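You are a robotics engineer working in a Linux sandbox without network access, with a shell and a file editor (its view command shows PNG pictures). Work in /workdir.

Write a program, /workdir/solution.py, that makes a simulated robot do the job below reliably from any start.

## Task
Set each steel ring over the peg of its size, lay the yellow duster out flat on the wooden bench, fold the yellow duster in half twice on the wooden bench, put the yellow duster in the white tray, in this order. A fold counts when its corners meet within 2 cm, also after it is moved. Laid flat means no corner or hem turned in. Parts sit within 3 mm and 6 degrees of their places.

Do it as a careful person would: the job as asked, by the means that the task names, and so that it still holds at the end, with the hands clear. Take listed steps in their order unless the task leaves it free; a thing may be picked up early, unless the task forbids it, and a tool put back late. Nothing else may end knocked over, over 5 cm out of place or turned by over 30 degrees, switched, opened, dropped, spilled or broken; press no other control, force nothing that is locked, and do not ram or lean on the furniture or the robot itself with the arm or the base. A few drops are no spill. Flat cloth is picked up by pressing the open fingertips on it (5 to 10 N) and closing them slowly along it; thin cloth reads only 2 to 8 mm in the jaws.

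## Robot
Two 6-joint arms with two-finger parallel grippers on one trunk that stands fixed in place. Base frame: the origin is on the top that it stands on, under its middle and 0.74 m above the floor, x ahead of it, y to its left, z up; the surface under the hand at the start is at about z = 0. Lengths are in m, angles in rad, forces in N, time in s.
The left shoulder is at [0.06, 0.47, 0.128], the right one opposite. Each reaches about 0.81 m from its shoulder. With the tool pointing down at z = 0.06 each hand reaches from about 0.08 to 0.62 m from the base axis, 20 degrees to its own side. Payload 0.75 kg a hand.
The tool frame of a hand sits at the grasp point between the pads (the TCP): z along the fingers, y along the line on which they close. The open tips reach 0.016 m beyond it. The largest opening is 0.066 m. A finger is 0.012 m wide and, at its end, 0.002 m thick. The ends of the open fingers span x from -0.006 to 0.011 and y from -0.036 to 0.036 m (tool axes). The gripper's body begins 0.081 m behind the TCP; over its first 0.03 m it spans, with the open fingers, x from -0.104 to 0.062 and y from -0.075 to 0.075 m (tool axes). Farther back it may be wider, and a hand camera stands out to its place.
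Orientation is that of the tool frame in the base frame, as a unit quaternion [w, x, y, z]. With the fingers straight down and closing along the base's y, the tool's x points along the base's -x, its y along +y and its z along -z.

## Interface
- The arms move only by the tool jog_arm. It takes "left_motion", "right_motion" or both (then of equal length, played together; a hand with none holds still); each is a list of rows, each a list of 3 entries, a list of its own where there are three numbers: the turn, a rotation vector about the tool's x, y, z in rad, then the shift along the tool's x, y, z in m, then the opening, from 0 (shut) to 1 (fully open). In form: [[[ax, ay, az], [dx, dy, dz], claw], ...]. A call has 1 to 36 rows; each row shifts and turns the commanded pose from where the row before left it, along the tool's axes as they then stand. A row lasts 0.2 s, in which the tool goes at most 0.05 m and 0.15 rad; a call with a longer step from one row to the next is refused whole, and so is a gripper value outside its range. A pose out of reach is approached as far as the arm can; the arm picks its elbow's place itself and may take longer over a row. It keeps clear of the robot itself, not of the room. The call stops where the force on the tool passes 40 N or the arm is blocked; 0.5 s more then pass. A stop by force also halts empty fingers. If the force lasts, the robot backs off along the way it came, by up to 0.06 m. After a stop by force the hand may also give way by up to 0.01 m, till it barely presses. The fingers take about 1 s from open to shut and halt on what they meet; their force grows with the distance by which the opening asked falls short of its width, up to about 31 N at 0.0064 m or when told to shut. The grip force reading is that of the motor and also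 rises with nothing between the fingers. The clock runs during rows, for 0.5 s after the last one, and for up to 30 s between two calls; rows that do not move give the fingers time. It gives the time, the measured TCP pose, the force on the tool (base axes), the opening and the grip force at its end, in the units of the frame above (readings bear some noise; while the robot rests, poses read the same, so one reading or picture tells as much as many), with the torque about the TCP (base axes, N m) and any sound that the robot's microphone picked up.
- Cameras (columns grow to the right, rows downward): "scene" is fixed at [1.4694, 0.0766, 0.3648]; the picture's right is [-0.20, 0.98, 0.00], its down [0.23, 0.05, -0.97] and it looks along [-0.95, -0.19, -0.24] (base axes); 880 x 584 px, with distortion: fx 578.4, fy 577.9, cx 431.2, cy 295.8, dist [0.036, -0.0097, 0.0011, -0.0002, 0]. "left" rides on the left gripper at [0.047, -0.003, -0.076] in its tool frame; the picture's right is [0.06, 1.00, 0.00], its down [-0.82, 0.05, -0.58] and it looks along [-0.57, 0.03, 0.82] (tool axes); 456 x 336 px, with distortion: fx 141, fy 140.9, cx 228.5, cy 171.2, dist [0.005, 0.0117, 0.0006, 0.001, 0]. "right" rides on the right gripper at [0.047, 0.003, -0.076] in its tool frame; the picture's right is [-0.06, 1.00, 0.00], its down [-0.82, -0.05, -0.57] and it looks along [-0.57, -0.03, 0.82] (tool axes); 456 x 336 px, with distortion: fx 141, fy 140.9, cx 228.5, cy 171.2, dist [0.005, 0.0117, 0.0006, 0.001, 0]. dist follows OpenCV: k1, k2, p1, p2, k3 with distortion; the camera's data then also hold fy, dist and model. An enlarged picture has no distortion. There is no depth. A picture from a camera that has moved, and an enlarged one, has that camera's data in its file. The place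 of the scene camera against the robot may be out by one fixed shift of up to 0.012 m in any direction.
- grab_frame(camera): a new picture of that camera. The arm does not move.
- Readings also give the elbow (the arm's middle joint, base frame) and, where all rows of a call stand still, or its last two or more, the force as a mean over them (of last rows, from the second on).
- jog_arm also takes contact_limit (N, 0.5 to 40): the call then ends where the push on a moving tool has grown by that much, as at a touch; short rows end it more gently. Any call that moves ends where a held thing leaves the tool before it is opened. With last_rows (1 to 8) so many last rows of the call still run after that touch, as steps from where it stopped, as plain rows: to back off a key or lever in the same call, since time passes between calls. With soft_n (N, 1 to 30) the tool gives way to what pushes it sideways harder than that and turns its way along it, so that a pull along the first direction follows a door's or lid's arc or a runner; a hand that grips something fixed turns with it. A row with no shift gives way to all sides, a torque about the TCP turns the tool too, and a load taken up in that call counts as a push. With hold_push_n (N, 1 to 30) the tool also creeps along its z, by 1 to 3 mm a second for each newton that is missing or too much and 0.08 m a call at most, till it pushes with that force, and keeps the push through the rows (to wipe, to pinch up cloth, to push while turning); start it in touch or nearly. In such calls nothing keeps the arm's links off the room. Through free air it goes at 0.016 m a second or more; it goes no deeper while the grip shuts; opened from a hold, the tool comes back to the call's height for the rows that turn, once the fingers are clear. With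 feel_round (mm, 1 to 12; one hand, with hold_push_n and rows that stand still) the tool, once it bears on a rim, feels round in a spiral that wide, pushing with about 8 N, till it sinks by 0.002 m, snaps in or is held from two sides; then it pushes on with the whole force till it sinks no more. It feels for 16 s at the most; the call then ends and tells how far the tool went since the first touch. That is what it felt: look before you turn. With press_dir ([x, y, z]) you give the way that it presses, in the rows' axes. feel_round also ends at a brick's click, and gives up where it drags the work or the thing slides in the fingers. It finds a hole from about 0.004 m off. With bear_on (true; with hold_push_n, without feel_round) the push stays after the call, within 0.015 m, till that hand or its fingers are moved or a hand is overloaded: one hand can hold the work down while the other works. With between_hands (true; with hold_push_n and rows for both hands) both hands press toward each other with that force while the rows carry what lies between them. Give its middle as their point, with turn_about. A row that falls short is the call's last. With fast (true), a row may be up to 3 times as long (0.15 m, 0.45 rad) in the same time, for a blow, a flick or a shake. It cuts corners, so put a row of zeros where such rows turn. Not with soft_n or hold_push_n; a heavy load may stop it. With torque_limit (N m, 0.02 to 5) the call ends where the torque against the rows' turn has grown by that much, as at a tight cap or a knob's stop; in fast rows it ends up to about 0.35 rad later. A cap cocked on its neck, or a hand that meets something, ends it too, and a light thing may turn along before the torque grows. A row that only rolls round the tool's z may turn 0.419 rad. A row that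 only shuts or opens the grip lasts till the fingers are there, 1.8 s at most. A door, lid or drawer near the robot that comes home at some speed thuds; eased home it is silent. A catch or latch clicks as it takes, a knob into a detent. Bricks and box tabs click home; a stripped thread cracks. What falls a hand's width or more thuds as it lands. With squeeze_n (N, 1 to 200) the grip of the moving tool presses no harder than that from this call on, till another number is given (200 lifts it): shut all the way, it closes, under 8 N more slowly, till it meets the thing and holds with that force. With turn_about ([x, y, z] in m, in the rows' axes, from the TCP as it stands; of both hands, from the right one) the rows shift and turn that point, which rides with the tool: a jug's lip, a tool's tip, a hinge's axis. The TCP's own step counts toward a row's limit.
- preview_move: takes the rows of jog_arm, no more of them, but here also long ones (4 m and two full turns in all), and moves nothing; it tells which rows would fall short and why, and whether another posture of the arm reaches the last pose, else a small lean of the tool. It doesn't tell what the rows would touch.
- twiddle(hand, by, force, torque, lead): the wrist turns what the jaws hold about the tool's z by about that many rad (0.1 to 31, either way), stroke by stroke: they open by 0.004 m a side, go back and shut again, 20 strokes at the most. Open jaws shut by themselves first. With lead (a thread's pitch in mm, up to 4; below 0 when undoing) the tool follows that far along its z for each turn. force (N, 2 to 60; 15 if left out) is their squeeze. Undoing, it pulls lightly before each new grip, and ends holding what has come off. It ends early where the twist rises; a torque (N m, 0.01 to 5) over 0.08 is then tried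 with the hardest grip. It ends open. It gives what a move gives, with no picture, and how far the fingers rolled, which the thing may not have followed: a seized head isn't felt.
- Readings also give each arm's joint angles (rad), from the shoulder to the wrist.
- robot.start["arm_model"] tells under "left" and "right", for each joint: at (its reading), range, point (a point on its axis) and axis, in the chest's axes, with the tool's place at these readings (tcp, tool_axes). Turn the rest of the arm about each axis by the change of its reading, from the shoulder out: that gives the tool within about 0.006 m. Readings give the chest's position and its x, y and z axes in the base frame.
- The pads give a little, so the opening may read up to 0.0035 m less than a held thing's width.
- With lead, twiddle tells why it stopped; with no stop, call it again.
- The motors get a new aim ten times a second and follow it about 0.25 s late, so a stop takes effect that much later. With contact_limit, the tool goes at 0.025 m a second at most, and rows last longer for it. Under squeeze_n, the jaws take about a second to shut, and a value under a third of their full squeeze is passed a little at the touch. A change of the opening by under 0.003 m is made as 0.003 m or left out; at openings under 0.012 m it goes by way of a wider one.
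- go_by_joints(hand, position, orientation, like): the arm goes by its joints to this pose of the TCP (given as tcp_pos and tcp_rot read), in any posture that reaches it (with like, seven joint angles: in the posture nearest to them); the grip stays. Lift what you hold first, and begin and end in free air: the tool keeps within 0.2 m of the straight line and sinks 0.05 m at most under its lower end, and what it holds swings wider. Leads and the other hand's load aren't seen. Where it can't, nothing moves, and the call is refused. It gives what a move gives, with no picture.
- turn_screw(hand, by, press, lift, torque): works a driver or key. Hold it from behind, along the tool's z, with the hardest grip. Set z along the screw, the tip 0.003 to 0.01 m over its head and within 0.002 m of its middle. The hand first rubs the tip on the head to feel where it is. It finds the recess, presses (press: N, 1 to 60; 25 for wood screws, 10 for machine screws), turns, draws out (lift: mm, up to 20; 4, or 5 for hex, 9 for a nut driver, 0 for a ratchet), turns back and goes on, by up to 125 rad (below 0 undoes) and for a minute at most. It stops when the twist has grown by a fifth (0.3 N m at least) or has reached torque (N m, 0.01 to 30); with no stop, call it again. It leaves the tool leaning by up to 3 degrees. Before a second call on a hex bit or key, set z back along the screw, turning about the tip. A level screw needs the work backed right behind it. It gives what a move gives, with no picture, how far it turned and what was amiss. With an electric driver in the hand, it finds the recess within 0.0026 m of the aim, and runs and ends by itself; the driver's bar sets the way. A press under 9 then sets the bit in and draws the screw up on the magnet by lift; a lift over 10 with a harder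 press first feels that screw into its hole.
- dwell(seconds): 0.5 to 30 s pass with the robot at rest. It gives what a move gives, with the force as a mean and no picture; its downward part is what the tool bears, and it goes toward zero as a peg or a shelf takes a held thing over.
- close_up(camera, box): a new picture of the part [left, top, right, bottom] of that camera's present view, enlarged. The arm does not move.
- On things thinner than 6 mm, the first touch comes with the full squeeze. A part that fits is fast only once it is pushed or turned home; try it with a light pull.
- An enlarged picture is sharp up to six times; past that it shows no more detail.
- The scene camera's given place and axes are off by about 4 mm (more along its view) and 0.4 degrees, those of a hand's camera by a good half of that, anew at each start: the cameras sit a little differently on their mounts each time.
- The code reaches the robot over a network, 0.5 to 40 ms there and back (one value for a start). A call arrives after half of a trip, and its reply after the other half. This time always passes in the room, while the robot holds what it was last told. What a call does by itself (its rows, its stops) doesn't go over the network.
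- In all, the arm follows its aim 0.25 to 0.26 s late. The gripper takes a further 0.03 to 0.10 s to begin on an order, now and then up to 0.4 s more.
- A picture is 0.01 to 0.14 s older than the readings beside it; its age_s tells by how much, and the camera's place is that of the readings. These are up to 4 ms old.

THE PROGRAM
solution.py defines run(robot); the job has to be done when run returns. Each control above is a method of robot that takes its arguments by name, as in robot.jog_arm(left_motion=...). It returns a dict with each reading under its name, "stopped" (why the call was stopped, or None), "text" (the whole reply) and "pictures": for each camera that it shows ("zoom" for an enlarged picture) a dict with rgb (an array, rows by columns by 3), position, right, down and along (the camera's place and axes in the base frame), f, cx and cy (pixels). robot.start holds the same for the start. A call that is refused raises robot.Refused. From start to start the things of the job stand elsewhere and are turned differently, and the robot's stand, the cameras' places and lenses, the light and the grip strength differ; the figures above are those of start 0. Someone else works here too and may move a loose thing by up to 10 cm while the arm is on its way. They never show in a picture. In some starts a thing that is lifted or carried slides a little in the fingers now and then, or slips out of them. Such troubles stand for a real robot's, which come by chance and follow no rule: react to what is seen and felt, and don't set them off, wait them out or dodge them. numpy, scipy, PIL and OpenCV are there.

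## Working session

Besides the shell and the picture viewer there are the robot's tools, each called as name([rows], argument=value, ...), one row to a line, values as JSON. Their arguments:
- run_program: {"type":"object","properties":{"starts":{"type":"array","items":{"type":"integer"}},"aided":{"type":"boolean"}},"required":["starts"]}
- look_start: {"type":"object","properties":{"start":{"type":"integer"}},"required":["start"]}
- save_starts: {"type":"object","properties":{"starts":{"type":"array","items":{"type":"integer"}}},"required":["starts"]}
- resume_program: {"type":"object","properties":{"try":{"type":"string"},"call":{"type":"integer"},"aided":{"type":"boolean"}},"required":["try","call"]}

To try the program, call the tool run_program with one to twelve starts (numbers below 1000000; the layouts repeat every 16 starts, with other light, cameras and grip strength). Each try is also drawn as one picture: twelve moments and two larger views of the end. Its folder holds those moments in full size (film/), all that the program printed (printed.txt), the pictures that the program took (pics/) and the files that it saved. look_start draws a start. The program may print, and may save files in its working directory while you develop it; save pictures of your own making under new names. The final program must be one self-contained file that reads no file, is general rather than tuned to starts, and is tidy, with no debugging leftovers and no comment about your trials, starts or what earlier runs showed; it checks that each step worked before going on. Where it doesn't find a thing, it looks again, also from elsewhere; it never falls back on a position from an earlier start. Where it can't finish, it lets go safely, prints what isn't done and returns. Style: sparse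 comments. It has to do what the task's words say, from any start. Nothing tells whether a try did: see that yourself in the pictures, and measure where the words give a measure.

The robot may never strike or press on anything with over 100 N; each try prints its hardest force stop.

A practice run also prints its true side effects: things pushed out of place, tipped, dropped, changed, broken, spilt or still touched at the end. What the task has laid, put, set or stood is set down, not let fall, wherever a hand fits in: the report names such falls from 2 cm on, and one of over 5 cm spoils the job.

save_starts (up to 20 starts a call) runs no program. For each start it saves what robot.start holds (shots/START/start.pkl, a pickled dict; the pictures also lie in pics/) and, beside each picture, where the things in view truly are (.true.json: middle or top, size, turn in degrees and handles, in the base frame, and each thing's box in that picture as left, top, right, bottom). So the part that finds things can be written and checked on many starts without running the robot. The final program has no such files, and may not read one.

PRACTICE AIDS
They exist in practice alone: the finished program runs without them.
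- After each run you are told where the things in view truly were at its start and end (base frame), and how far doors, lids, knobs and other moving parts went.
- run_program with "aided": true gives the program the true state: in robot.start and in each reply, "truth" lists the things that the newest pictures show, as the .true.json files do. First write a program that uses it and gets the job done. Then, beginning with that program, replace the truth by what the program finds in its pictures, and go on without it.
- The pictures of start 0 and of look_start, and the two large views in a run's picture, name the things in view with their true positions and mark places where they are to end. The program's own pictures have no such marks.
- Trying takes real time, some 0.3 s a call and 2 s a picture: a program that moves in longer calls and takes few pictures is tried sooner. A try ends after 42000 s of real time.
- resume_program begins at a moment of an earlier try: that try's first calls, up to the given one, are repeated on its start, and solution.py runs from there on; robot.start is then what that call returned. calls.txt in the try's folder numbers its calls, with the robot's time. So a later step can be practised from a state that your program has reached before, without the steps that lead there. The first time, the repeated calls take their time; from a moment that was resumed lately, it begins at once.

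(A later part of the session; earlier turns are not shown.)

```bash
cd /workdir && cat src/see.py
```

```text
BORES = (30, 24, 20, 16, 12, 8)
OUTER = dict(zip(BORES, (0.0534, 0.0473, 0.0423, 0.0373, 0.0322, 0.0272)))
PEG_PLACE = dict(zip(BORES, (0.0, 0.0611, 0.1167, 0.1673, 0.2128, 0.2533)))
THICK = 0.014
CHAMFER = 0.0009
BOARD = 0.010
SEAT = 0.0263
PEG_TOP = 0.043
GRID = 0.0015
ROUND = np.stack([level(a) for a in np.linspace(0, 2 * np.pi, 36, endpoint=False)])


class View:
    """An undistorted picture from a hand's camera."""

    def __init__(self, picture, hand):
        self.hand, self.reading, self.opening = hand, hand.reading, hand.width
        self.focal = picture["f"]
        self.middle = np.array([picture["cx"], picture["cy"]])
        pos, rot = self.reading
        axes = Rotation.from_matrix(np.c_[picture["right"], picture["down"], picture["along"]]).as_matrix()
        self.swing = (rot @ hand.mount[1]).T @ axes
        self.locate()
        self.rgb = picture["rgb"]
        self.logs = np.log(cv2.GaussianBlur(self.rgb.astype(np.float32), (0, 0), 0.8) + 6)
        light = np.exp(self.logs).mean(2)
        self.layers = np.dstack([light / np.median(light), 1.5 * (self.logs[..., 0] - self.logs[..., 2])])

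    def locate(self):
        self.pos, rot = self.hand.camera(self.reading)
        self.rot = rot @ self.swing

    def clear(self, points):
        """Which points are in the picture and not behind a finger."""
        pos, rot = self.hand.true(*self.reading)
        lens, rays = (self.pos - pos) @ rot, (points - self.pos) @ rot
        near = lens + rays * (lens[0] - 0.012) / np.maximum(-rays[..., :1], 1e-6)
        far = lens + rays / np.maximum(-rays[..., :1] / (lens[0] + 0.007), rays[..., 2:] / (TIP - lens[2]))
        aside = abs(near[..., 1]) - self.opening / 2
        hidden = (near[..., 2] < TIP + 0.004 - 0.4 * np.maximum(0, aside - 0.005)) & (abs(far[..., 1]) > self.opening / 2 - 0.005)
        return self.inside(self.project(points)) & ~hidden

    def plan(self, centre, half):
        """The ground round a point as seen from above: places, log colours and where they are valid."""
        ticks = np.arange(-half, half + GRID / 2, GRID)
        places = centre + np.stack(np.meshgrid(ticks, ticks, [0.0], indexing="ij"), -1)[:, :, 0]
        valid = self.clear(places)
        if valid.sum() < 100:
            raise Trouble("the camera does not show the place")
        return places, self.sample(self.logs, self.project(places)), valid

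    def project(self, points):
        local = (points - self.pos) @ self.rot
        return self.focal * local[..., :2] / np.maximum(local[..., 2:], 1e-3) + self.middle

    def ground(self, pixels, z):
        flat = (pixels - self.middle) / self.focal
        rays = np.concatenate([flat, np.ones_like(flat[..., :1])], -1) @ self.rot.T
        return self.pos + rays * (z - self.pos[2]) / np.minimum(rays[..., 2:], -0.02)

    def inside(self, pixels, margin=2):
        return ((pixels >= margin) & (pixels < np.array(self.rgb.shape[1::-1]) - margin)).all(-1)

    def pixel(self, point):
        """Size of a pixel at the point."""
        return (point - self.pos) @ self.rot[:, 2] / self.focal

    @staticmethod
    def sample(image, pixels):
        flat = pixels.reshape(-1, pixels.shape[-2], 2).astype(np.float32)
        values = np.concatenate([cv2.remap(image, part, None, cv2.INTER_LINEAR, borderMode=cv2.BORDER_REPLICATE)
                                 for part in np.array_split(flat, len(flat) // 30000 + 1)])
        return values.reshape(pixels.shape[:-1] + image.shape[2:])

    def grain(self, blur):
        """Edge directions as doubled angles, of nearly unit length where an edge is clear."""
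        smooth = cv2.GaussianBlur(self.layers, (0, 0), blur)
        slope = (np.gradient(smooth, axis=1) + 1j * np.gradient(smooth, axis=0)) * blur
        field = (slope ** 2).sum(2) / ((abs(slope) ** 2).sum(2) + 0.07 ** 2)
        return np.dstack([field.real, field.imag]).astype(np.float32)

    def normals(self, points, tangents):
        pixels = self.project(points)
        along = unit(self.project(points + 1e-4 * tangents) - pixels)
        return pixels, along[..., ::-1] * [1, -1]

    def agreement(self, grain, points, tangents):
        pixels, across = self.normals(points, tangents)
        doubled = np.stack([across[..., 0] ** 2 - across[..., 1] ** 2, 2 * across[..., 0] * across[..., 1]], -1)
        return (self.sample(grain, pixels) * doubled).sum(-1) * self.inside(pixels)

    def snap(self, model, start, spread, windows):
        """Fits model(x) -> (points, tangents) to the edges nearby; gives x and which points lie on one."""
        x = np.array(start, float)
        for window in windows:
            points, tangents = model(x)
            pixels, across = self.normals(points, tangents)
            size = self.pixel(points.mean(0))
            span = max(2.5, window / size)
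            steps = np.linspace(-span, span, 41)
            profile = self.sample(self.layers, pixels[:, None] + across[:, None] * steps[:, None])
            strength = norm(gaussian_filter1d(profile, 1.5, axis=1, order=1, mode="nearest")) * 20 / span
            peak = (strength * np.exp(-0.7 * (steps / span) ** 2)).argmax(1)
            weight = strength ** 2 * (abs(np.arange(41) - peak[:, None]) <= 3) + 1e-12
            edges = pixels + across * ((weight * steps).sum(1) / weight.sum(1))[:, None]
            seen = self.inside(pixels, 4) & (strength[np.arange(len(peak)), peak] > 0.025) & (abs(peak - 20) < 18)
            noise = max(0.5, 0.12 * span)

            def misfit(x):
                off = ((self.project(model(x)[0]) - edges) * across).sum(1) / noise
                return np.r_[np.sign(off) * np.sqrt(np.log1p(off ** 2)) * seen, (x - start) / spread]

            x = least_squares(misfit, x, x_scale=spread, max_nfev=12).x
        return x, seen & (abs(misfit(x)[:len(seen)]) < 1.3)


def ring_edges(top, lean, bore, sight, bias=0.0):
    """Rims of a ring's upper face with its chamfers; lean is its turn about the base's x and y."""
    axes = turn(np.r_[lean, 0.0])
    spokes, axis = ROUND @ axes.T, axes[:, 2]
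    outward = np.r_[spokes, -spokes]
    shown = ((outward + axis) @ sight < 0)[:, None]
    rims = np.r_[spokes * OUTER[bore] / 2, spokes * bore / 2000] + bias * outward - CHAMFER * np.where(shown, axis, outward)
    return np.asarray(top)[..., None, :] + rims, np.cross(axis, outward)


class Ring:
    def __init__(self, top, lean, bore, score):
        self.top, self.lean, self.bore, self.score = top, lean, bore, score
        self.axis = turn(np.r_[lean, 0.0])[:, 2]
        self.middle = top - self.axis * THICK / 2
        self.tilt = norm(lean)


def fit_ring(view, top, reach, bores=BORES, depth=(-0.008, 0.0, 0.008), leans=(0.28, 0.55)):
    """The ring whose upper face best fits the picture within reach of top."""
    step = max(0.0013, reach / 9)
    grain = view.grain(max(1.0, 0.7 * step / view.pixel(top)))
    sight = unit(top - view.pos)
    side = unit(np.cross(sight, level(0.3)))
    ticks = np.arange(-reach, reach + 1e-6, step)
    places = np.array([top + a * side + b * np.cross(sight, side) for a in ticks for b in ticks if np.hypot(a, b) <= reach])
    places = view.ground(view.project(places), top[2])
    tilts = [np.zeros(2)] + [lean * spoke[:2] for lean in leans for spoke in ROUND[::4 if lean < 0.4 else 3]]
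    tilts = [lean for lean in tilts if not lean.any() or turn(np.r_[lean, 0.0])[:, 2] @ sight < -0.3]
    trials = []
    for bore in bores:
        for lean in tilts:
            tops = np.concatenate([places + unit(places - view.pos) * d for d in (depth if not lean.any() else (0.0,))])
            points, tangents = ring_edges(tops, lean, bore, sight)
            match = view.agreement(grain, points[:, ::2], tangents[::2]).mean(1)
            trials.append((match.max() - 0.1 * norm(lean), bore, np.r_[tops[match.argmax()], lean, 0.0]))
    grain = view.grain(max(1.0, 0.0005 / view.pixel(top)))
    rings = []
    for _, bore, start in sorted(trials, key=lambda trial: -trial[0])[:4]:
        def model(x):
            return ring_edges(x[:3], x[3:5], bore, sight, x[5])
        x, _ = view.snap(model, start, np.array([0.006, 0.006, 0.006, 0.15, 0.15, 0.0001]), (0.003, 0.002, 0.0012, 0.001))
        rings.append(Ring(x[:3], x[3:5], bore, view.agreement(grain, *model(x)).mean()))
    return max(rings, key=lambda ring: ring.score - 0.1 * ring.tilt - 4 * abs(ring.top[2] - top[2]))


def peaks(score, least, apart):
    found = np.argwhere((score == maximum_filter(score, apart)) & (score > least))
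    return sorted(map(tuple, found), key=lambda index: -score[index])


def yellowness(logs):
    """About 0 for wood and greys, above for yellow, below for red."""
    return 2.25 * logs[..., 1] - 1.25 * logs[..., 0] - logs[..., 2]


def band(image, inner, outer):
    """Mean of a plan image over a circular band round each place."""
    count = int(outer / GRID) + 1
    radius = norm(np.mgrid[-count:count + 1, -count:count + 1].T) * GRID
    kernel = np.clip((outer - radius) / GRID + 0.5, 0, 1) * (radius >= inner)
    return cv2.filter2D(image.astype(np.float32), -1, kernel / kernel.sum())


def spot_rings(view, centre, half):
    """Places that look like a bright grey band round a hole."""
    places, logs, valid = view.plan(at(centre, THICK + BOARD / 2), half)
    light, warmth = logs.mean(2), logs[..., 0] - logs[..., 2]
    cold = np.percentile(warmth[valid], 65) - warmth
    steel = np.clip((cold - 0.22) / 0.16, 0, 1) * np.clip((light - np.median(light[valid]) + 0.3) / 0.2, 0, 1)
    steel *= valid & (cold < 0.95)
    scores = [band(steel, bore / 2000, outer / 2) - 0.55 * band(steel, 0, bore / 2500)
              - 0.55 * band(steel, outer / 2 + 0.002, outer / 2 + 0.008) for bore, outer in OUTER.items()]
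    return [places[index] for index in peaks(np.max(scores, 0) * valid, 0.36, 31)]


def peg_top(stand, bore):
    """A stand is [x, y, z, yaw] of the top of its largest peg."""
    return stand[:3] + PEG_PLACE[bore] * level(stand[3])


def fit_peg(view, top, bore, reach):
    """The place and score of the peg's top that best fits the picture within reach of top."""
    far = ROUND @ unit(at(top - view.pos, 0)) > 0
    tangents = np.cross(UP, ROUND)

    def model(x):
        rim = ROUND * (bore / 2000 - 0.0005 + x[2]) - np.outer(np.where(far, 0.0015, PEG_TOP - SEAT), UP)
        return at(x, top[2]) + rim, tangents

    step = max(0.0008, reach / 8)
    ticks = np.arange(-reach, reach + 1e-6, step)
    shifts = np.stack(np.meshgrid(ticks, ticks, [0.0]), -1).reshape(-1, 1, 3)
    grain = view.grain(max(1.0, 0.7 * step / view.pixel(top)))
    match = view.agreement(grain, model(at(top, 0))[0] + shifts, tangents).mean(1)
    x, _ = view.snap(model, at(top, 0) + shifts[match.argmax(), 0], np.array([0.003, 0.003, 0.0003]), (0.002, 0.0012, 0.001))
    return at(x, top[2]), view.agreement(view.grain(max(1.0, 0.0005 / view.pixel(top))), *model(x)).mean()


def spot_pegs(view, centre, half, least=3.6):
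    """{bore: top} for a row of dark grey discs with the stand's spacing and sizes."""
    places, logs, valid = view.plan(at(centre, (PEG_TOP + SEAT) / 2), half)
    row, sizes = np.array(list(PEG_PLACE.values())), np.array(BORES) / 2000 - 0.0005
    red = 2 * logs[..., 0] - logs[..., 2]
    scores = np.array([band(red, size + 0.002, size + 0.006) - band(red, 0.4 * size, size + 0.0005) for size in sizes])
    rough = np.array([abs(band(red, 0.4 * size, size) - band(red, 0, 0.5 * size)) for size in sizes])
    scores = (scores - rough) * (band(valid, 0, 0.006) > 0.9)
    found = peaks(scores.max(0), 0.35, 17)[:30]
    spots, radii = np.array([places[i] for i in found]), np.array([sizes[scores[:, i, j].argmax()] for i, j in found])
    best, pegs = least, {}
    for i, j in np.ndindex(len(spots), len(spots)):
        for k in range(4):
            scale = norm(spots[j] - spots[i]) / (row[k + 2] - row[k])
            if abs(scale - 1) < 0.15:
                guesses = spots[i] + np.outer((row - row[k]) * scale, unit(spots[j] - spots[i]))
                misses = (norm(guesses[:, None] - spots) / 0.012) ** 2 + ((radii - sizes[:, None] * scale) / 0.005) ** 2
                fits = np.maximum(0, 1 - misses.min(1))
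                if fits.sum() - abs(scale - 1) > best:
                    best = fits.sum() - abs(scale - 1)
                    pegs = {bore: spots[n] for bore, n, fit in zip(BORES, misses.argmin(1), fits) if fit > 0}
    return {bore: view.ground(view.project(spot + UP * (PEG_TOP - SEAT) / 2), PEG_TOP) for bore, spot in pegs.items()}


class Mark:
    """A thing that stays in place while it is seen from several sides: [x, y, z, yaw]."""

    def __init__(self, place, height, leeway):
        self.place, self.height, self.leeway = np.array(place, float), height, leeway


class Survey:
    """Learns the arms' errors and the marks' places together from sightings."""

    def __init__(self, hands):
        self.hands = hands
        self.sightings = []

    def add(self, view, mark, point, along=0.0, ranged=False):
        pos, rot = view.hand.camera(view.reading)
        self.sightings.append((view.hand, view.reading, (point - pos) @ rot, mark, along, ranged))

    def solve(self):
        marks = list({id(sighting[3]): sighting[3] for sighting in self.sightings}.values())
        count = len(ARM_ERRORS)
        for sweep in range(4):
            weights = np.concatenate([1 / ARM_ERRORS] * 2 + [[1, 1, 1 / mark.leeway, 1] for mark in marks])
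            misses = np.concatenate([-hand.errors for hand in self.hands]
                                    + [[0, 0, mark.height - mark.place[2], 0] for mark in marks])
            matrix, values, frames = [np.diag(weights)], [weights * misses], {}
            for hand, reading, local, mark, along, ranged in self.sightings:
                if id(reading) not in frames:
                    frames[id(reading)] = hand.camera(reading) + hand.joints(*reading)
                pos, rot, points, axes = frames[id(reading)]
                ray, distance = rot @ unit(local), norm(local)
                point = mark.place[:3] + along * level(mark.place[3])
                slopes = np.zeros((3, len(weights)))
                first, place = count * self.hands.index(hand), 2 * count + 4 * marks.index(mark)
                slopes[:, first:first + count] = np.r_[np.cross(axes, point - points), np.eye(3),
                                                       np.cross(reading[1].T, point - pos), reading[1].T].T
                slopes[:, place:place + 4] = -np.c_[np.eye(3), along * level(mark.place[3] + np.pi / 2)]
                scale = (np.eye(3) - np.outer(ray, ray)) / (0.0005 + 0.002 * distance)
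                scale += np.outer(ray, ray) / (distance * (0.015 if ranged else 1.0))
                miss = scale @ (point - pos - rot @ local)
                trust = 1 / np.sqrt(1 + miss @ miss / (400, 36, 9, 9)[sweep])
                matrix.append(trust * scale @ slopes)
                values.append(trust * miss)
            matrix = np.vstack(matrix)
            change = np.linalg.solve(matrix.T @ matrix, matrix.T @ np.concatenate(values))
            for hand, part in zip(self.hands, change[:2 * count].reshape(2, -1)):
                hand.errors = hand.errors + part
            for mark, part in zip(marks, change[2 * count:].reshape(-1, 4)):
                mark.place = mark.place + part
        log('   survey misses', np.sort([norm(v) for v in values[1:]])[[len(values) // 2 - 1, -1]], len(values) - 1)  # dev
```

```bash
cd /workdir && cat src/rings.py; cat exp/util.py exp/off.py
```

```text
GRASP = np.array([0.0, 0.0, 0.010])
SEARCH = (("right", (0.53, -0.26), 1.3), ("right", (0.3, -0.15), 0.3), ("right", (0.57, -0.17), None),
          ("right", (0.4, -0.03), None), ("left", (0.52, -0.1), -1.4), ("left", (0.3, 0.0), -0.6),
          ("left", (0.62, 0.04), None), ("right", (0.2, -0.1), None), ("right", (0.55, -0.42), -0.9),
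          ("left", (0.4, 0.22), None))


class Held:
    """A ring in the jaws: its middle in tool axes, and the tool's tilt that makes it level."""

    def __init__(self, hand, ring):
        pose = hand.now
        rot = axes_of(pose)
        axis = ring.axis @ rot
        self.bore = ring.bore
        self.middle = (ring.middle - pose[:3]) @ rot
        self.tilt = np.arctan2(-axis[0], -axis[2])


class Rings:
    """Finds the rings and sets each over its peg."""

    def __init__(self, body):
        self.body = body
        self.survey = Survey(body.hands)
        self.stand = None
        self.loose = {}
        self.seated = set()

    def missing(self):
        return [bore for bore in BORES if bore not in self.seated]

    def run(self):
        self.search(6, 0.05)
        for _ in range(20):
            if not self.missing():
                return
            try:
                if self.stand is None or not self.loose:
                    self.search(1, 0.012)
                shoulder = self.body.right.shoulder
                self.fetch(min(self.loose, key=lambda bore: norm(self.loose[bore].place[:3] - shoulder)))
            except Trouble as trouble:
                print("Trying again:", trouble)
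                log('TROUBLE', trouble)  # dev

    def search(self, least, slack):
        """Looks over the bench until the stand and the rings that are left are known."""
        for count, (side, place, yaw) in enumerate(SEARCH):
            if count >= least and self.stand and set(self.missing()) <= set(self.loose):
                return
            hand, centre = getattr(self.body, side), at(place, 0.0)
            self.body.alone(hand, hand.pose(centre, yaw, spot=eye(0.35, 0.15)), 0.23, grip=JAW, hold=1)
            DEV['tag'] = 'survey'  # dev
            view = self.body.picture(hand, centre, 1.4)
            self.see_stand(view, centre, slack)
            for top in self.spots(view, centre, 0.3)[:8]:
                DEV['tag'] = 'spot'  # dev
                close = self.body.picture(hand, top, min(6.0, 24 * norm(top - view.pos)))
                self.note(close, fit_ring(close, top, 0.005), slack)
            self.survey.solve()
            dev_marks(self)  # dev
        if self.stand is None or not self.loose:
            raise Trouble("the stand or the rings are not to be seen")

    def spots(self, view, centre, half):
        """Tops of what may be rings, apart from those that are done."""
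        tops = []
        for top in spot_rings(view, centre, half):
            raised = view.ground(view.project(top), SEAT + THICK)
            pegs = [bore for bore in BORES if self.stand and norm(raised - peg_top(self.stand.place, bore)) < 0.016]
            if not self.seated.intersection(pegs) and view.clear(top + 0.014 * ROUND).all():
                tops.append(raised if pegs else top)
        return tops

    def see_stand(self, view, centre, slack):
        fits = {bore: fit_peg(view, top, bore, 0.004) for bore, top in spot_pegs(view, centre, 0.3).items()}
        tops = {bore: top for bore, (top, score) in fits.items() if score > 0.5}
        log('   pegs', {b: round(float(s), 2) for b, (t, s) in fits.items()})  # dev
        if len(tops) < 4:
            return
        first, last = max(tops), min(tops)
        yaw = heading(tops[last] - tops[first])
        place = np.r_[tops[first] - PEG_PLACE[first] * level(yaw), yaw]
        if self.stand is None or norm((place - self.stand.place)[:2]) > 1.5 * slack:
            self.stand = Mark(place, PEG_TOP, 0.0003)
        for bore, top in tops.items():
            self.survey.add(view, self.stand, top, PEG_PLACE[bore])

    def note(self, view, ring, slack):
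        """Keeps a sighting of a ring; False if it is a poor one or the ring is on its peg."""
        log('   ring', ring.bore, ring.top, round(np.degrees(ring.tilt)), round(ring.score, 2))  # dev
        if ring.score < 0.62 or view.clear(ring.top + ROUND * OUTER[ring.bore] / 2).mean() < 0.9:
            return False
        if self.stand and self.sits(view, ring):
            self.seated.add(ring.bore)
            self.loose.pop(ring.bore, None)
            return False
        mark = self.loose.get(ring.bore)
        if mark is None or norm(mark.place[:3] - ring.top) > slack:
            mark = self.loose[ring.bore] = Mark(np.r_[ring.top, 0.0], THICK + BOARD / 2, 0.006)
        self.seated.discard(ring.bore)
        self.survey.add(view, mark, ring.top, ranged=True)
        return True

    def sits(self, view, ring, peg=None, leeway=0.004):
        peg = peg_top(self.stand.place, ring.bore) if peg is None else peg
        off = norm((view.ground(view.project(ring.top), SEAT + THICK) - peg)[:2])
        return off < leeway and ring.tilt < 0.15 and ring.top[2] < SEAT + THICK + 0.008

    def fetch(self, bore):
        body, top = self.body, self.loose[bore].place[:3]

        def lean(hand):
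            try:
                return hand.pose(top, spot=GRASP, spare=0.003)[4]
            except Trouble:
                return np.pi

        hand = body.right if lean(body.right) <= max(0.7, lean(body.left)) else body.left
        view, ring = self.inspect(hand, bore)
        held = self.grasp(hand, view, ring)
        try:
            if hand is body.right and self.seat(hand, held):
                return
        except Trouble:
            self.stage(hand, held)
            raise
        self.stage(hand, held)

    def inspect(self, hand, bore):
        """A last close look at a ring, which follows it if it has been moved."""
        mark = self.loose.pop(bore)
        top = mark.place[:3]
        for _ in range(3):
            self.body.alone(hand, hand.pose(top, spot=eye(0.17, 0.2)), 0.085, grip=JAW, hold=1)
            DEV['tag'] = f'ring{bore}'  # dev
            view = self.body.picture(hand, top, 3.0)
            ring = fit_ring(view, top, 0.009)
            if ring.score > 0.62 and abs(ring.top[2] - top[2]) < 0.012:
                if ring.bore == bore:
                    self.loose[bore] = mark
                if not self.note(view, ring, 0.007):
                    raise Trouble("that ring needs no moving")
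                mark = self.loose.pop(ring.bore)
                self.survey.solve()
                rests = [z for z in (THICK, THICK + BOARD) if abs(mark.place[2] - z) < 0.005 and ring.tilt < 0.1]
                if rests:
                    mark.height, mark.leeway = rests[0], 0.0005
                    self.survey.solve()
                view.locate()
                return view, Ring(mark.place[:3], ring.lean * (not rests), ring.bore, ring.score)
            wide = self.body.picture(hand, top, 1.2)
            spots = [spot for spot in self.spots(wide, top, 0.15)
                     if all(norm(spot - other.place[:3]) > 0.025 for other in self.loose.values())]
            if not spots:
                break
            top = min(spots, key=lambda spot: norm(spot - top))
        raise Trouble(f"the {bore} mm ring is not where it was")

    def clutter(self, view, centre, half, boards):
        """Places round a point, and which of them something stands on."""
        places, logs, valid = view.plan(centre, half)
        hue = yellowness(logs)
        taken = valid & ((hue > 0.35) | (boards & (hue < -0.38)))
        for bore, mark in self.loose.items():
            taken |= norm((places - mark.place[:3])[..., :2]) < OUTER[bore] / 2 + 0.003
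        along = (places - self.stand.place[:3]) @ turn(self.stand.place[3] * UP)
        if centre[2] < SEAT:
            taken |= (abs(along[..., 0] - 0.12) < 0.162) & (abs(along[..., 1]) < 0.035 - 0.05 * along[..., 0])
        return places, taken

    def grasp(self, hand, view, ring):
        body = self.body
        radius = OUTER[ring.bore] / 2
        opening = min(JAW, 2 * radius + 0.02)
        places, taken = self.clutter(view, at(ring.middle, max(0.0, ring.middle[2] - THICK / 2)), 0.06, ring.middle[2] < 0.013)
        wanted = body.right.pose(peg_top(self.stand.place, ring.bore) + 0.03 * UP, spot=GRASP)[4]
        choices = []
        for swing in np.radians(np.arange(-90, 91, 10)):
            yaw = hand.bearing(ring.middle) + swing
            ahead, aside = ring.axis @ level(yaw), ring.axis @ level(yaw + np.pi / 2)
            tilt = np.clip(wanted - np.arcsin(ahead), -0.45, 0.6)
            try:
                pose = hand.pose(ring.middle + (0.002 + 0.003 * ring.tilt) * UP, yaw, tilt, GRASP, 0.006)
            except Trouble:
                continue
            local = abs((places - ring.middle) @ turn(yaw * UP))
            fingers = (local[..., 0] < 0.011) & (local[..., 1] > radius) & (local[..., 1] < opening / 2 + 0.007)
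            cost = 6 * taken[fingers].mean() + 0.25 * swing ** 2 + 3 * abs(aside) + 3 * abs(pose[4] - tilt)
            choices.append((cost + 20 * max(0.0, abs(pose[4]) - 0.85), pose))
        if not choices:
            raise Trouble(f"the {ring.bore} mm ring is out of reach")
        pose = min(choices, key=lambda choice: choice[0])[1]
        dev_grasp(hand, ring, pose)  # dev
        rise = 0.016 + radius * np.sin(ring.tilt) / 2
        body.move({hand: moved(pose, (rise + 0.025) * UP)}, grip=opening)
        body.ease(hand, moved(pose, rise * UP), 0.0025)
        body.shift(hand, (pose[2] - hand.now[2]) * UP, speed=0.06)
        if hand.now[2] > pose[2] + 0.006 + 0.008 * ring.tilt:
            body.shift(hand, 0.04 * UP)
            self.loose[ring.bore] = Mark(np.r_[ring.top, 0.0], ring.top[2], 0.006)
            raise Trouble("a finger came down on something")
        body.move({hand: hand.aim}, grip=0.0)
        held = Held(hand, ring)
        if not -0.004 < hand.width - 2 * radius < 0.002:
            body.move({hand: hand.aim}, grip=opening)
            body.shift(hand, 0.05 * UP)
            self.loose[ring.bore] = Mark(np.r_[ring.top, 0.0], ring.top[2], 0.006)
            raise Trouble(f"the {ring.bore} mm ring was not gripped well")
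        return held

    @staticmethod
    def check_grip(hand, held):
        if hand.width < OUTER[held.bore] - 0.008:
            raise Trouble(f"the {held.bore} mm ring slipped out")

    def stage(self, hand, held):
        """Sets a held ring down on free bench, where the right hand can take it squarely."""
        body, centre = self.body, np.array([0.26, -0.04, 0.0])
        if hand.width < 0.015:
            return
        tilt = np.clip(held.tilt, -0.4, 0.85)
        body.alone(hand, hand.pose(at(centre, 0.05) + 0.07 * level(hand.bearing(centre)), tilt=tilt, spot=held.middle), 0.06)
        self.check_grip(hand, held)
        DEV['tag'] = 'stage'  # dev
        view = body.picture(hand, centre, 1.0)
        places, taken = self.clutter(view, centre, 0.12, True)
        for top in spot_rings(view, centre, 0.14):
            taken |= norm(places - top) < 0.03
        room = np.minimum(cv2.distanceTransform((~taken).astype(np.uint8), cv2.DIST_L2, 5) * GRID, 0.06)
        spot = places[np.unravel_index((room - 0.3 * norm(places - centre)).argmax(), room.shape)]
        lowest = THICK / 2 + OUTER[held.bore] / 2 * abs(np.sin(tilt - held.tilt))
        pose = hand.pose(at(spot, lowest + 0.008), tilt=tilt, spot=held.middle, spare=0.003)
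        body.move({hand: moved(pose, 0.035 * UP)})
        body.ease(hand, pose, 0.006)
        body.shift(hand, -0.007 * UP)
        body.move({hand: hand.aim}, grip=OUTER[held.bore] + 0.016)
        body.shift(hand, 0.05 * UP)
        self.loose[held.bore] = Mark(np.r_[at(spot, THICK), 0.0], THICK, 0.006)

    def sight(self, hand, held):
        """Measures the peg and the held ring in one picture."""
        top = peg_top(self.stand.place, held.bore)
        self.body.travel({hand: hand.pose(top, tilt=held.tilt, spot=eye(0.14, -0.02))}, 0.075, hold=1)
        self.check_grip(hand, held)
        rot = axes_of(hand.now)
        guess = hand.now[:3] + rot @ held.middle + THICK / 2 * UP
        DEV['tag'] = f'peg{held.bore}'  # dev
        view = self.body.picture(hand, 0.35 * top + 0.65 * guess, 2.2)
        peg, score = fit_peg(view, top, held.bore, 0.008)
        log('   peg', (peg - top) * 1000, round(score, 2))  # dev
        if score < 0.45:
            self.stand, stand = None, self.stand
            self.see_stand(self.body.picture(hand, top, 1.0), top, 0.0)
            raise Trouble(f"the {held.bore} mm peg is not where it was")
        if norm(peg - top) > 0.004:
            self.stand = Mark(self.stand.place + np.r_[peg - top, 0.0], PEG_TOP, 0.0003)
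        self.survey.add(view, self.stand, peg, PEG_PLACE[held.bore])
        self.survey.solve()
        pixel = view.project(peg)
        view.locate()
        ring = fit_ring(view, guess, 0.009, (held.bore,), (-0.004, 0.0, 0.004))
        peg = view.ground(pixel, PEG_TOP)
        dev_held(hand, held, ring, peg)  # dev
        if ring.score < 0.3:
            raise Trouble(f"the {held.bore} mm ring is not to be seen in the jaws")
        return peg, Held(hand, ring)

    def seat(self, hand, held):
        """Brings a held ring down over its peg. False if it has to be gripped anew."""
        body = self.body
        for _ in range(3):
            top = peg_top(self.stand.place, held.bore)
            if not -0.3 < held.tilt < 0.6 or hand.pose(top + 0.025 * UP, None, held.tilt, held.middle, 0.003)[4] > held.tilt + 0.05:
                return False
            peg, seen = self.sight(hand, held)
            held.middle = seen.middle
            held.tilt += (seen.tilt - held.tilt) * (1.0 if abs(seen.tilt - held.tilt) > 0.08 else 0.5)
            goal = hand.pose(peg + (THICK / 2 + 0.004) * UP, None, held.tilt, held.middle, 0.003)
            if goal[4] > held.tilt + 0.05 or held.tilt > 0.7:
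                return False
            body.move({hand: moved(goal, 0.025 * UP)})
            body.ease(hand, goal, 0.0009)
            self.check_grip(hand, held)
            dev_over(self, hand, held, peg)  # dev
            for step in range(1, 4):
                body.shift(hand, -0.006 * UP)
                sunk = goal[2] - hand.now[2]
                log('   sunk', (hand.now - goal) * 1000)  # dev
                if sunk < 0.006 * step - 0.0035:
                    break
            if sunk > 0.0105:
                body.move({hand: hand.aim}, grip=OUTER[held.bore] + 0.012)
                self.confirm(hand, held.bore, peg)
                return True
            body.shift(hand, 0.025 * UP, speed=0.08)
        return False

    def confirm(self, hand, bore, peg):
        top = at(peg, SEAT + THICK)
        self.body.move({hand: [moved(hand.aim, 0.03 * UP), hand.pose(top, spot=eye(0.15, 0.25))]}, hold=1)
        DEV['tag'] = f'placed{bore}'  # dev
        view = self.body.picture(hand, top, 3.0)
        ring = fit_ring(view, top, 0.012, (bore,))
        dev_placed(view, ring, peg)  # dev
        if ring.score > 0.35 and self.sits(view, ring, peg):
            self.seated.add(bore)
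        else:
            self.loose[bore] = Mark(np.r_[ring.top, 0.0], ring.top[2], 0.006)
import pickle, cv2, numpy as np, sys, glob, os
from PIL import Image, ImageDraw
def load(run):
    if not run.startswith('/'): run='/workdir/runs/'+run
    L=[]
    with open(run+'/log.pkl','rb') as f:
        while True:
            try: e=pickle.load(f)
            except Exception: break
            L.append(e)
    return L
def pic(e):
    return dict(e['pic'],rgb=cv2.imdecode(np.frombuffer(e['png'],np.uint8),1))
def grid(items,out='/tmp/a.png',cols=6,w=300,aspect=0.7):
    if os.path.exists(out): os.remove(out)
    h=int(w*aspect); m=Image.new('RGB',(w*cols,h*((len(items)+cols-1)//cols)))
    for k,it in enumerate(items):
        if it is None: continue
        rgb,t=it; i=Image.fromarray(rgb); s=min(w/i.width,h/i.height); i=i.resize((int(i.width*s),int(i.height*s)),Image.LANCZOS); ImageDraw.Draw(i).text((3,3),t,fill=(0,255,0)); m.paste(i,(k%cols*w,k//cols*h))
    m.save(out)
if __name__=='__main__':
    # util.py cols w tagregex runs...
    import re
    cols,w,rx=int(sys.argv[1]),int(sys.argv[2]),sys.argv[3]; items=[]
    for r in sys.argv[4:]:
        r=os.path.basename(r.rstrip('/'))
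        row=[(pic(e)['rgb'],f"{r.split('start')[-1]}:{e['n']} {e['tag']}") for e in load(r) if re.search(rx,e['tag']+'#'+str(e['n'])+'#'+e['cam'])]
        items+=row+([None]*(-len(row)%cols) if len(row)>cols//2 else [])
    grid(items,cols=cols,w=w)
"""offline helpers: exec(open('/workdir/exp/off.py').read())"""
import sys,time,os,pickle,json; sys.path.insert(0,'/workdir/exp')
from util import *
def log(*a): pass
exec(open('/workdir/src/core.py').read()+open('/workdir/src/see.py').read())
NM={'eight':8,'twelve':12,'sixteen':16,'twenty':20,'twenty-four':24,'thirty':30}
def truth(e): return {NM[t['name'].split()[0]]:t for t in e['truth'] or [] if 'setting ring' in t['name']}
def hands(s):
    st=pickle.load(open(f'/workdir/shots/{s%16}/start.pkl','rb')); return {k:Hand(k,st) for k in ('left','right')}
def view(e,H):
    h=H[e['cam']]; h.read(e['read'])
    if 'errors' in e: h.errors=e['errors']
    return View(pic(e),h)
def dot(im,v,p,c=(0,255,0),r=3):
    for u in v.project(np.atleast_2d(p)): cv2.circle(im,(int(u[0]),int(u[1])),r,c,-1)
np.set_printoptions(precision=4,suppress=True,linewidth=200)
```

```bash
cd /workdir && grep -E "PINCH|LAY|HOLDS|DUSTER|TIP" runs/015_start24/log.txt | cut -c1-260; python3 exp/util.py 6 310 '.' runs/015_start24
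```

```text
DUSTER  open 0.71 top 0.026 own [[0.155, -0.067, 0.001], [0.361, -0.049, 0.006], [0.379, 0.241, 0.001], [0.194, 0.2, 0.001]] sides [0.207 0.291 0.189 0.27 ] diag [0.381 0.3  ]
TIP look [0.3841 0.2458] [-0.5556 -0.8314] (array([0.3782, 0.2481]), array([ 0.053 , -0.9986]), array([-0.9963, -0.0864]))
TIP look [ 0.3661 -0.0442] [-0.5631  0.8264] (array([ 0.3648, -0.0433]), array([-0.9988,  0.048 ]), array([0.1677, 0.9858]))
PINCH p left z 0.6 F 8.5 roll 1 w 2.0 1.6
PINCH p right z 2.7 F 7.9 roll 4 w 1.6 1.6
DUSTER relay hang open 0.17 top 0.309 own [[0.525, -0.073, 0.02], [0.534, -0.066, 0.307], [0.533, 0.201, 0.3], [0.56, 0.201, 0.023]] sides [0.287 0.267 0.278 0.276] diag [0.392 0.391]
HOLDS 0.0016 0.0016
LAY left [-0.5958  0.6423  0.8785 -2.0683 -1.1942 -6.3228] [ 0.8 -1.3  2.1]
LAY right [-0.529   0.5551  1.3095 -2.4067 -4.89    8.902 ] [-0.2  1.9  2.6]
DUSTER relay down open 0.88 top 0.027 own [[0.373, -0.088, 0.005], [0.156, -0.055, 0.027], [0.168, 0.207, 0.02], [0.401, 0.204, 0.001]] sides [0.221 0.262 0.234 0.293] diag [0.36  0.357]
DUSTER  open 0.89 top 0.016 own [[0.357, -0.104, 0.004], [0.119, -0.095, 0.004], [0.129, 0.2, 0.004], [0.382, 0.188, 0.001]] sides [0.238 0.295 0.253 0.293] diag [0.38  0.386]
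TIP near [0.1341 0.2048] [ 0.6105 -0.792 ] (array([0.1286, 0.2012]), array([ 0.9865, -0.1639]), array([-0.0431, -0.9991]))
TIP near [ 0.1241 -0.0902] [0.6682 0.744 ] (array([ 0.1232, -0.0882]), array([0.0559, 0.9984]), array([ 0.9864, -0.1646]))
DUSTER flat open 0.89 top 0.016 own [[0.357, -0.104, 0.004], [0.119, -0.095, 0.004], [0.129, 0.2, 0.004], [0.382, 0.188, 0.001]] sides [0.238 0.295 0.253 0.293] diag [0.38  0.386]
DUSTER  open 0.89 top 0.016 own [[0.357, -0.104, 0.004], [0.119, -0.095, 0.004], [0.129, 0.2, 0.004], [0.382, 0.188, 0.001]] sides [0.238 0.295 0.253 0.293] diag [0.38  0.386]
TIP far [0.3871 0.1928] [-0.6929 -0.7211] (array([0.3954, 0.1909]), array([-0.0792, -0.9969]), array([-0.9986, -0.0523]))
TIP far [ 0.3621 -0.0992] [-0.589   0.8081] (array([ 0.3884, -0.0974]), array([-1., -0.]), array([0.0003, 1.    ]))
PINCH f1 left z 0.7 F 8.1 roll -0 w 4.0 1.6
PINCH f1 right z 12.7 F 20.7 roll -3 w 0.0 0.0
LAY left [-1.143   0.4     0.2012  3.562  -2.5136 -5.13  ] [-1.3 -1.3  2.6]
LAY right [ 0.6912  0.0664  0.9931 -5.747  -5.3519  6.1487] [1.8 1.1 2.5]
DUSTER f1 down open 0.57 top 0.027 own [[0.31, -0.017, 0.006], [0.144, -0.083, 0.004], [0.063, 0.199, 0.004], [0.137, 0.178, 0.004]] sides [0.179 0.293 0.077 0.261] diag [0.328 0.261]
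DUSTER fold1 open 0.57 top 0.027 own [[0.3, 0.004, 0.007], [0.137, -0.066, 0.004], [0.047, 0.212, 0.004], [0.121, 0.204, 0.002]] sides [0.177 0.292 0.074 0.268] diag [0.328 0.27 ]
DUSTER  open 0.57 top 0.027 own [[0.3, 0.004, 0.007], [0.137, -0.066, 0.004], [0.047, 0.212, 0.004], [0.121, 0.204, 0.002]] sides [0.177 0.292 0.074 0.268] diag [0.328 0.27 ]
TIP [0.3482 0.0439] None
TIP [ 0.2236 -0.0262] None
TIP [0.2137 0.2829] None
TIP [0.0891 0.2128] (array([0.0523, 0.2037]), array([0.9991, 0.0431]), array([ 0.3416, -0.9398]))
PINCH f2 left z 1.0 F 8.5 roll 8 w 0.0 0.0
PINCH f2 right z 7.0 F 7.3 roll 6 w 2.0 2.0
LAY left [ 1.5554  1.5081  2.9286  4.134  -7.7809  3.0769] [ 0.1 -1.3  2.9]
LAY right [  1.9151  -1.0777  -0.7536  -4.9819 -34.8747 -12.6714] [  1.7 -16.8  -1.1]
DUSTER f2 down open 0.26 top 0.045 own [[0.222, 0.188, 0.019], [0.126, 0.147, 0.026], [0.05, 0.244, 0.004], [0.116, 0.218, 0.003]] sides [0.105 0.125 0.071 0.111] diag [0.182 0.075]
DUSTER fold2 open 0.27 top 0.042 own [[0.224, 0.185, 0.02], [0.13, 0.139, 0.027], [0.05, 0.244, 0.004], [0.117, 0.217, 0.002]] sides [0.105 0.134 0.072 0.113] diag [0.184 0.083]
DUSTER  open 0.27 top 0.042 own [[0.224, 0.185, 0.02], [0.13, 0.139, 0.027], [0.05, 0.244, 0.004], [0.117, 0.217, 0.002]] sides [0.105 0.134 0.072 0.113] diag [0.184 0.083]
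TIP stack [0.0551 0.2488 0.004 ] [ 0.963  -0.2694] (array([0.052 , 0.2451]), array([ 0.9962, -0.0872]), array([-0.0001, -1.    ]))
PINCH tr left z 3.7 F 11.3 roll -3 w 0.0 0.0
DUSTER carry open 0.2 top 0.241 own [[0.239, 0.129, 0.001], [0.122, 0.223, 0.001], [0.196, 0.207, 0.229], [0.226, 0.189, 0.105]] sides [0.15  0.24  0.129 0.121] diag [0.245 0.151]
LAY left [  0.6187   1.3026  -0.8565  -0.2519  -4.7855 -13.6045] [-11.6  -0.5  -1. ]
DUSTER tray down open 0.47 top 0.037 own [[0.361, 0.168, 0.001], [0.477, 0.341, 0.009], [0.668, 0.402, 0.016], [0.476, 0.294, 0.018]] sides [0.208 0.201 0.22  0.171] diag [0.386 0.048]
DUSTER tray open 0.47 top 0.034 own [[0.361, 0.168, 0.001], [0.477, 0.341, 0.01], [0.679, 0.402, 0.005], [0.476, 0.294, 0.018]] sides [0.208 0.211 0.23  0.171] diag [0.395 0.048]
```

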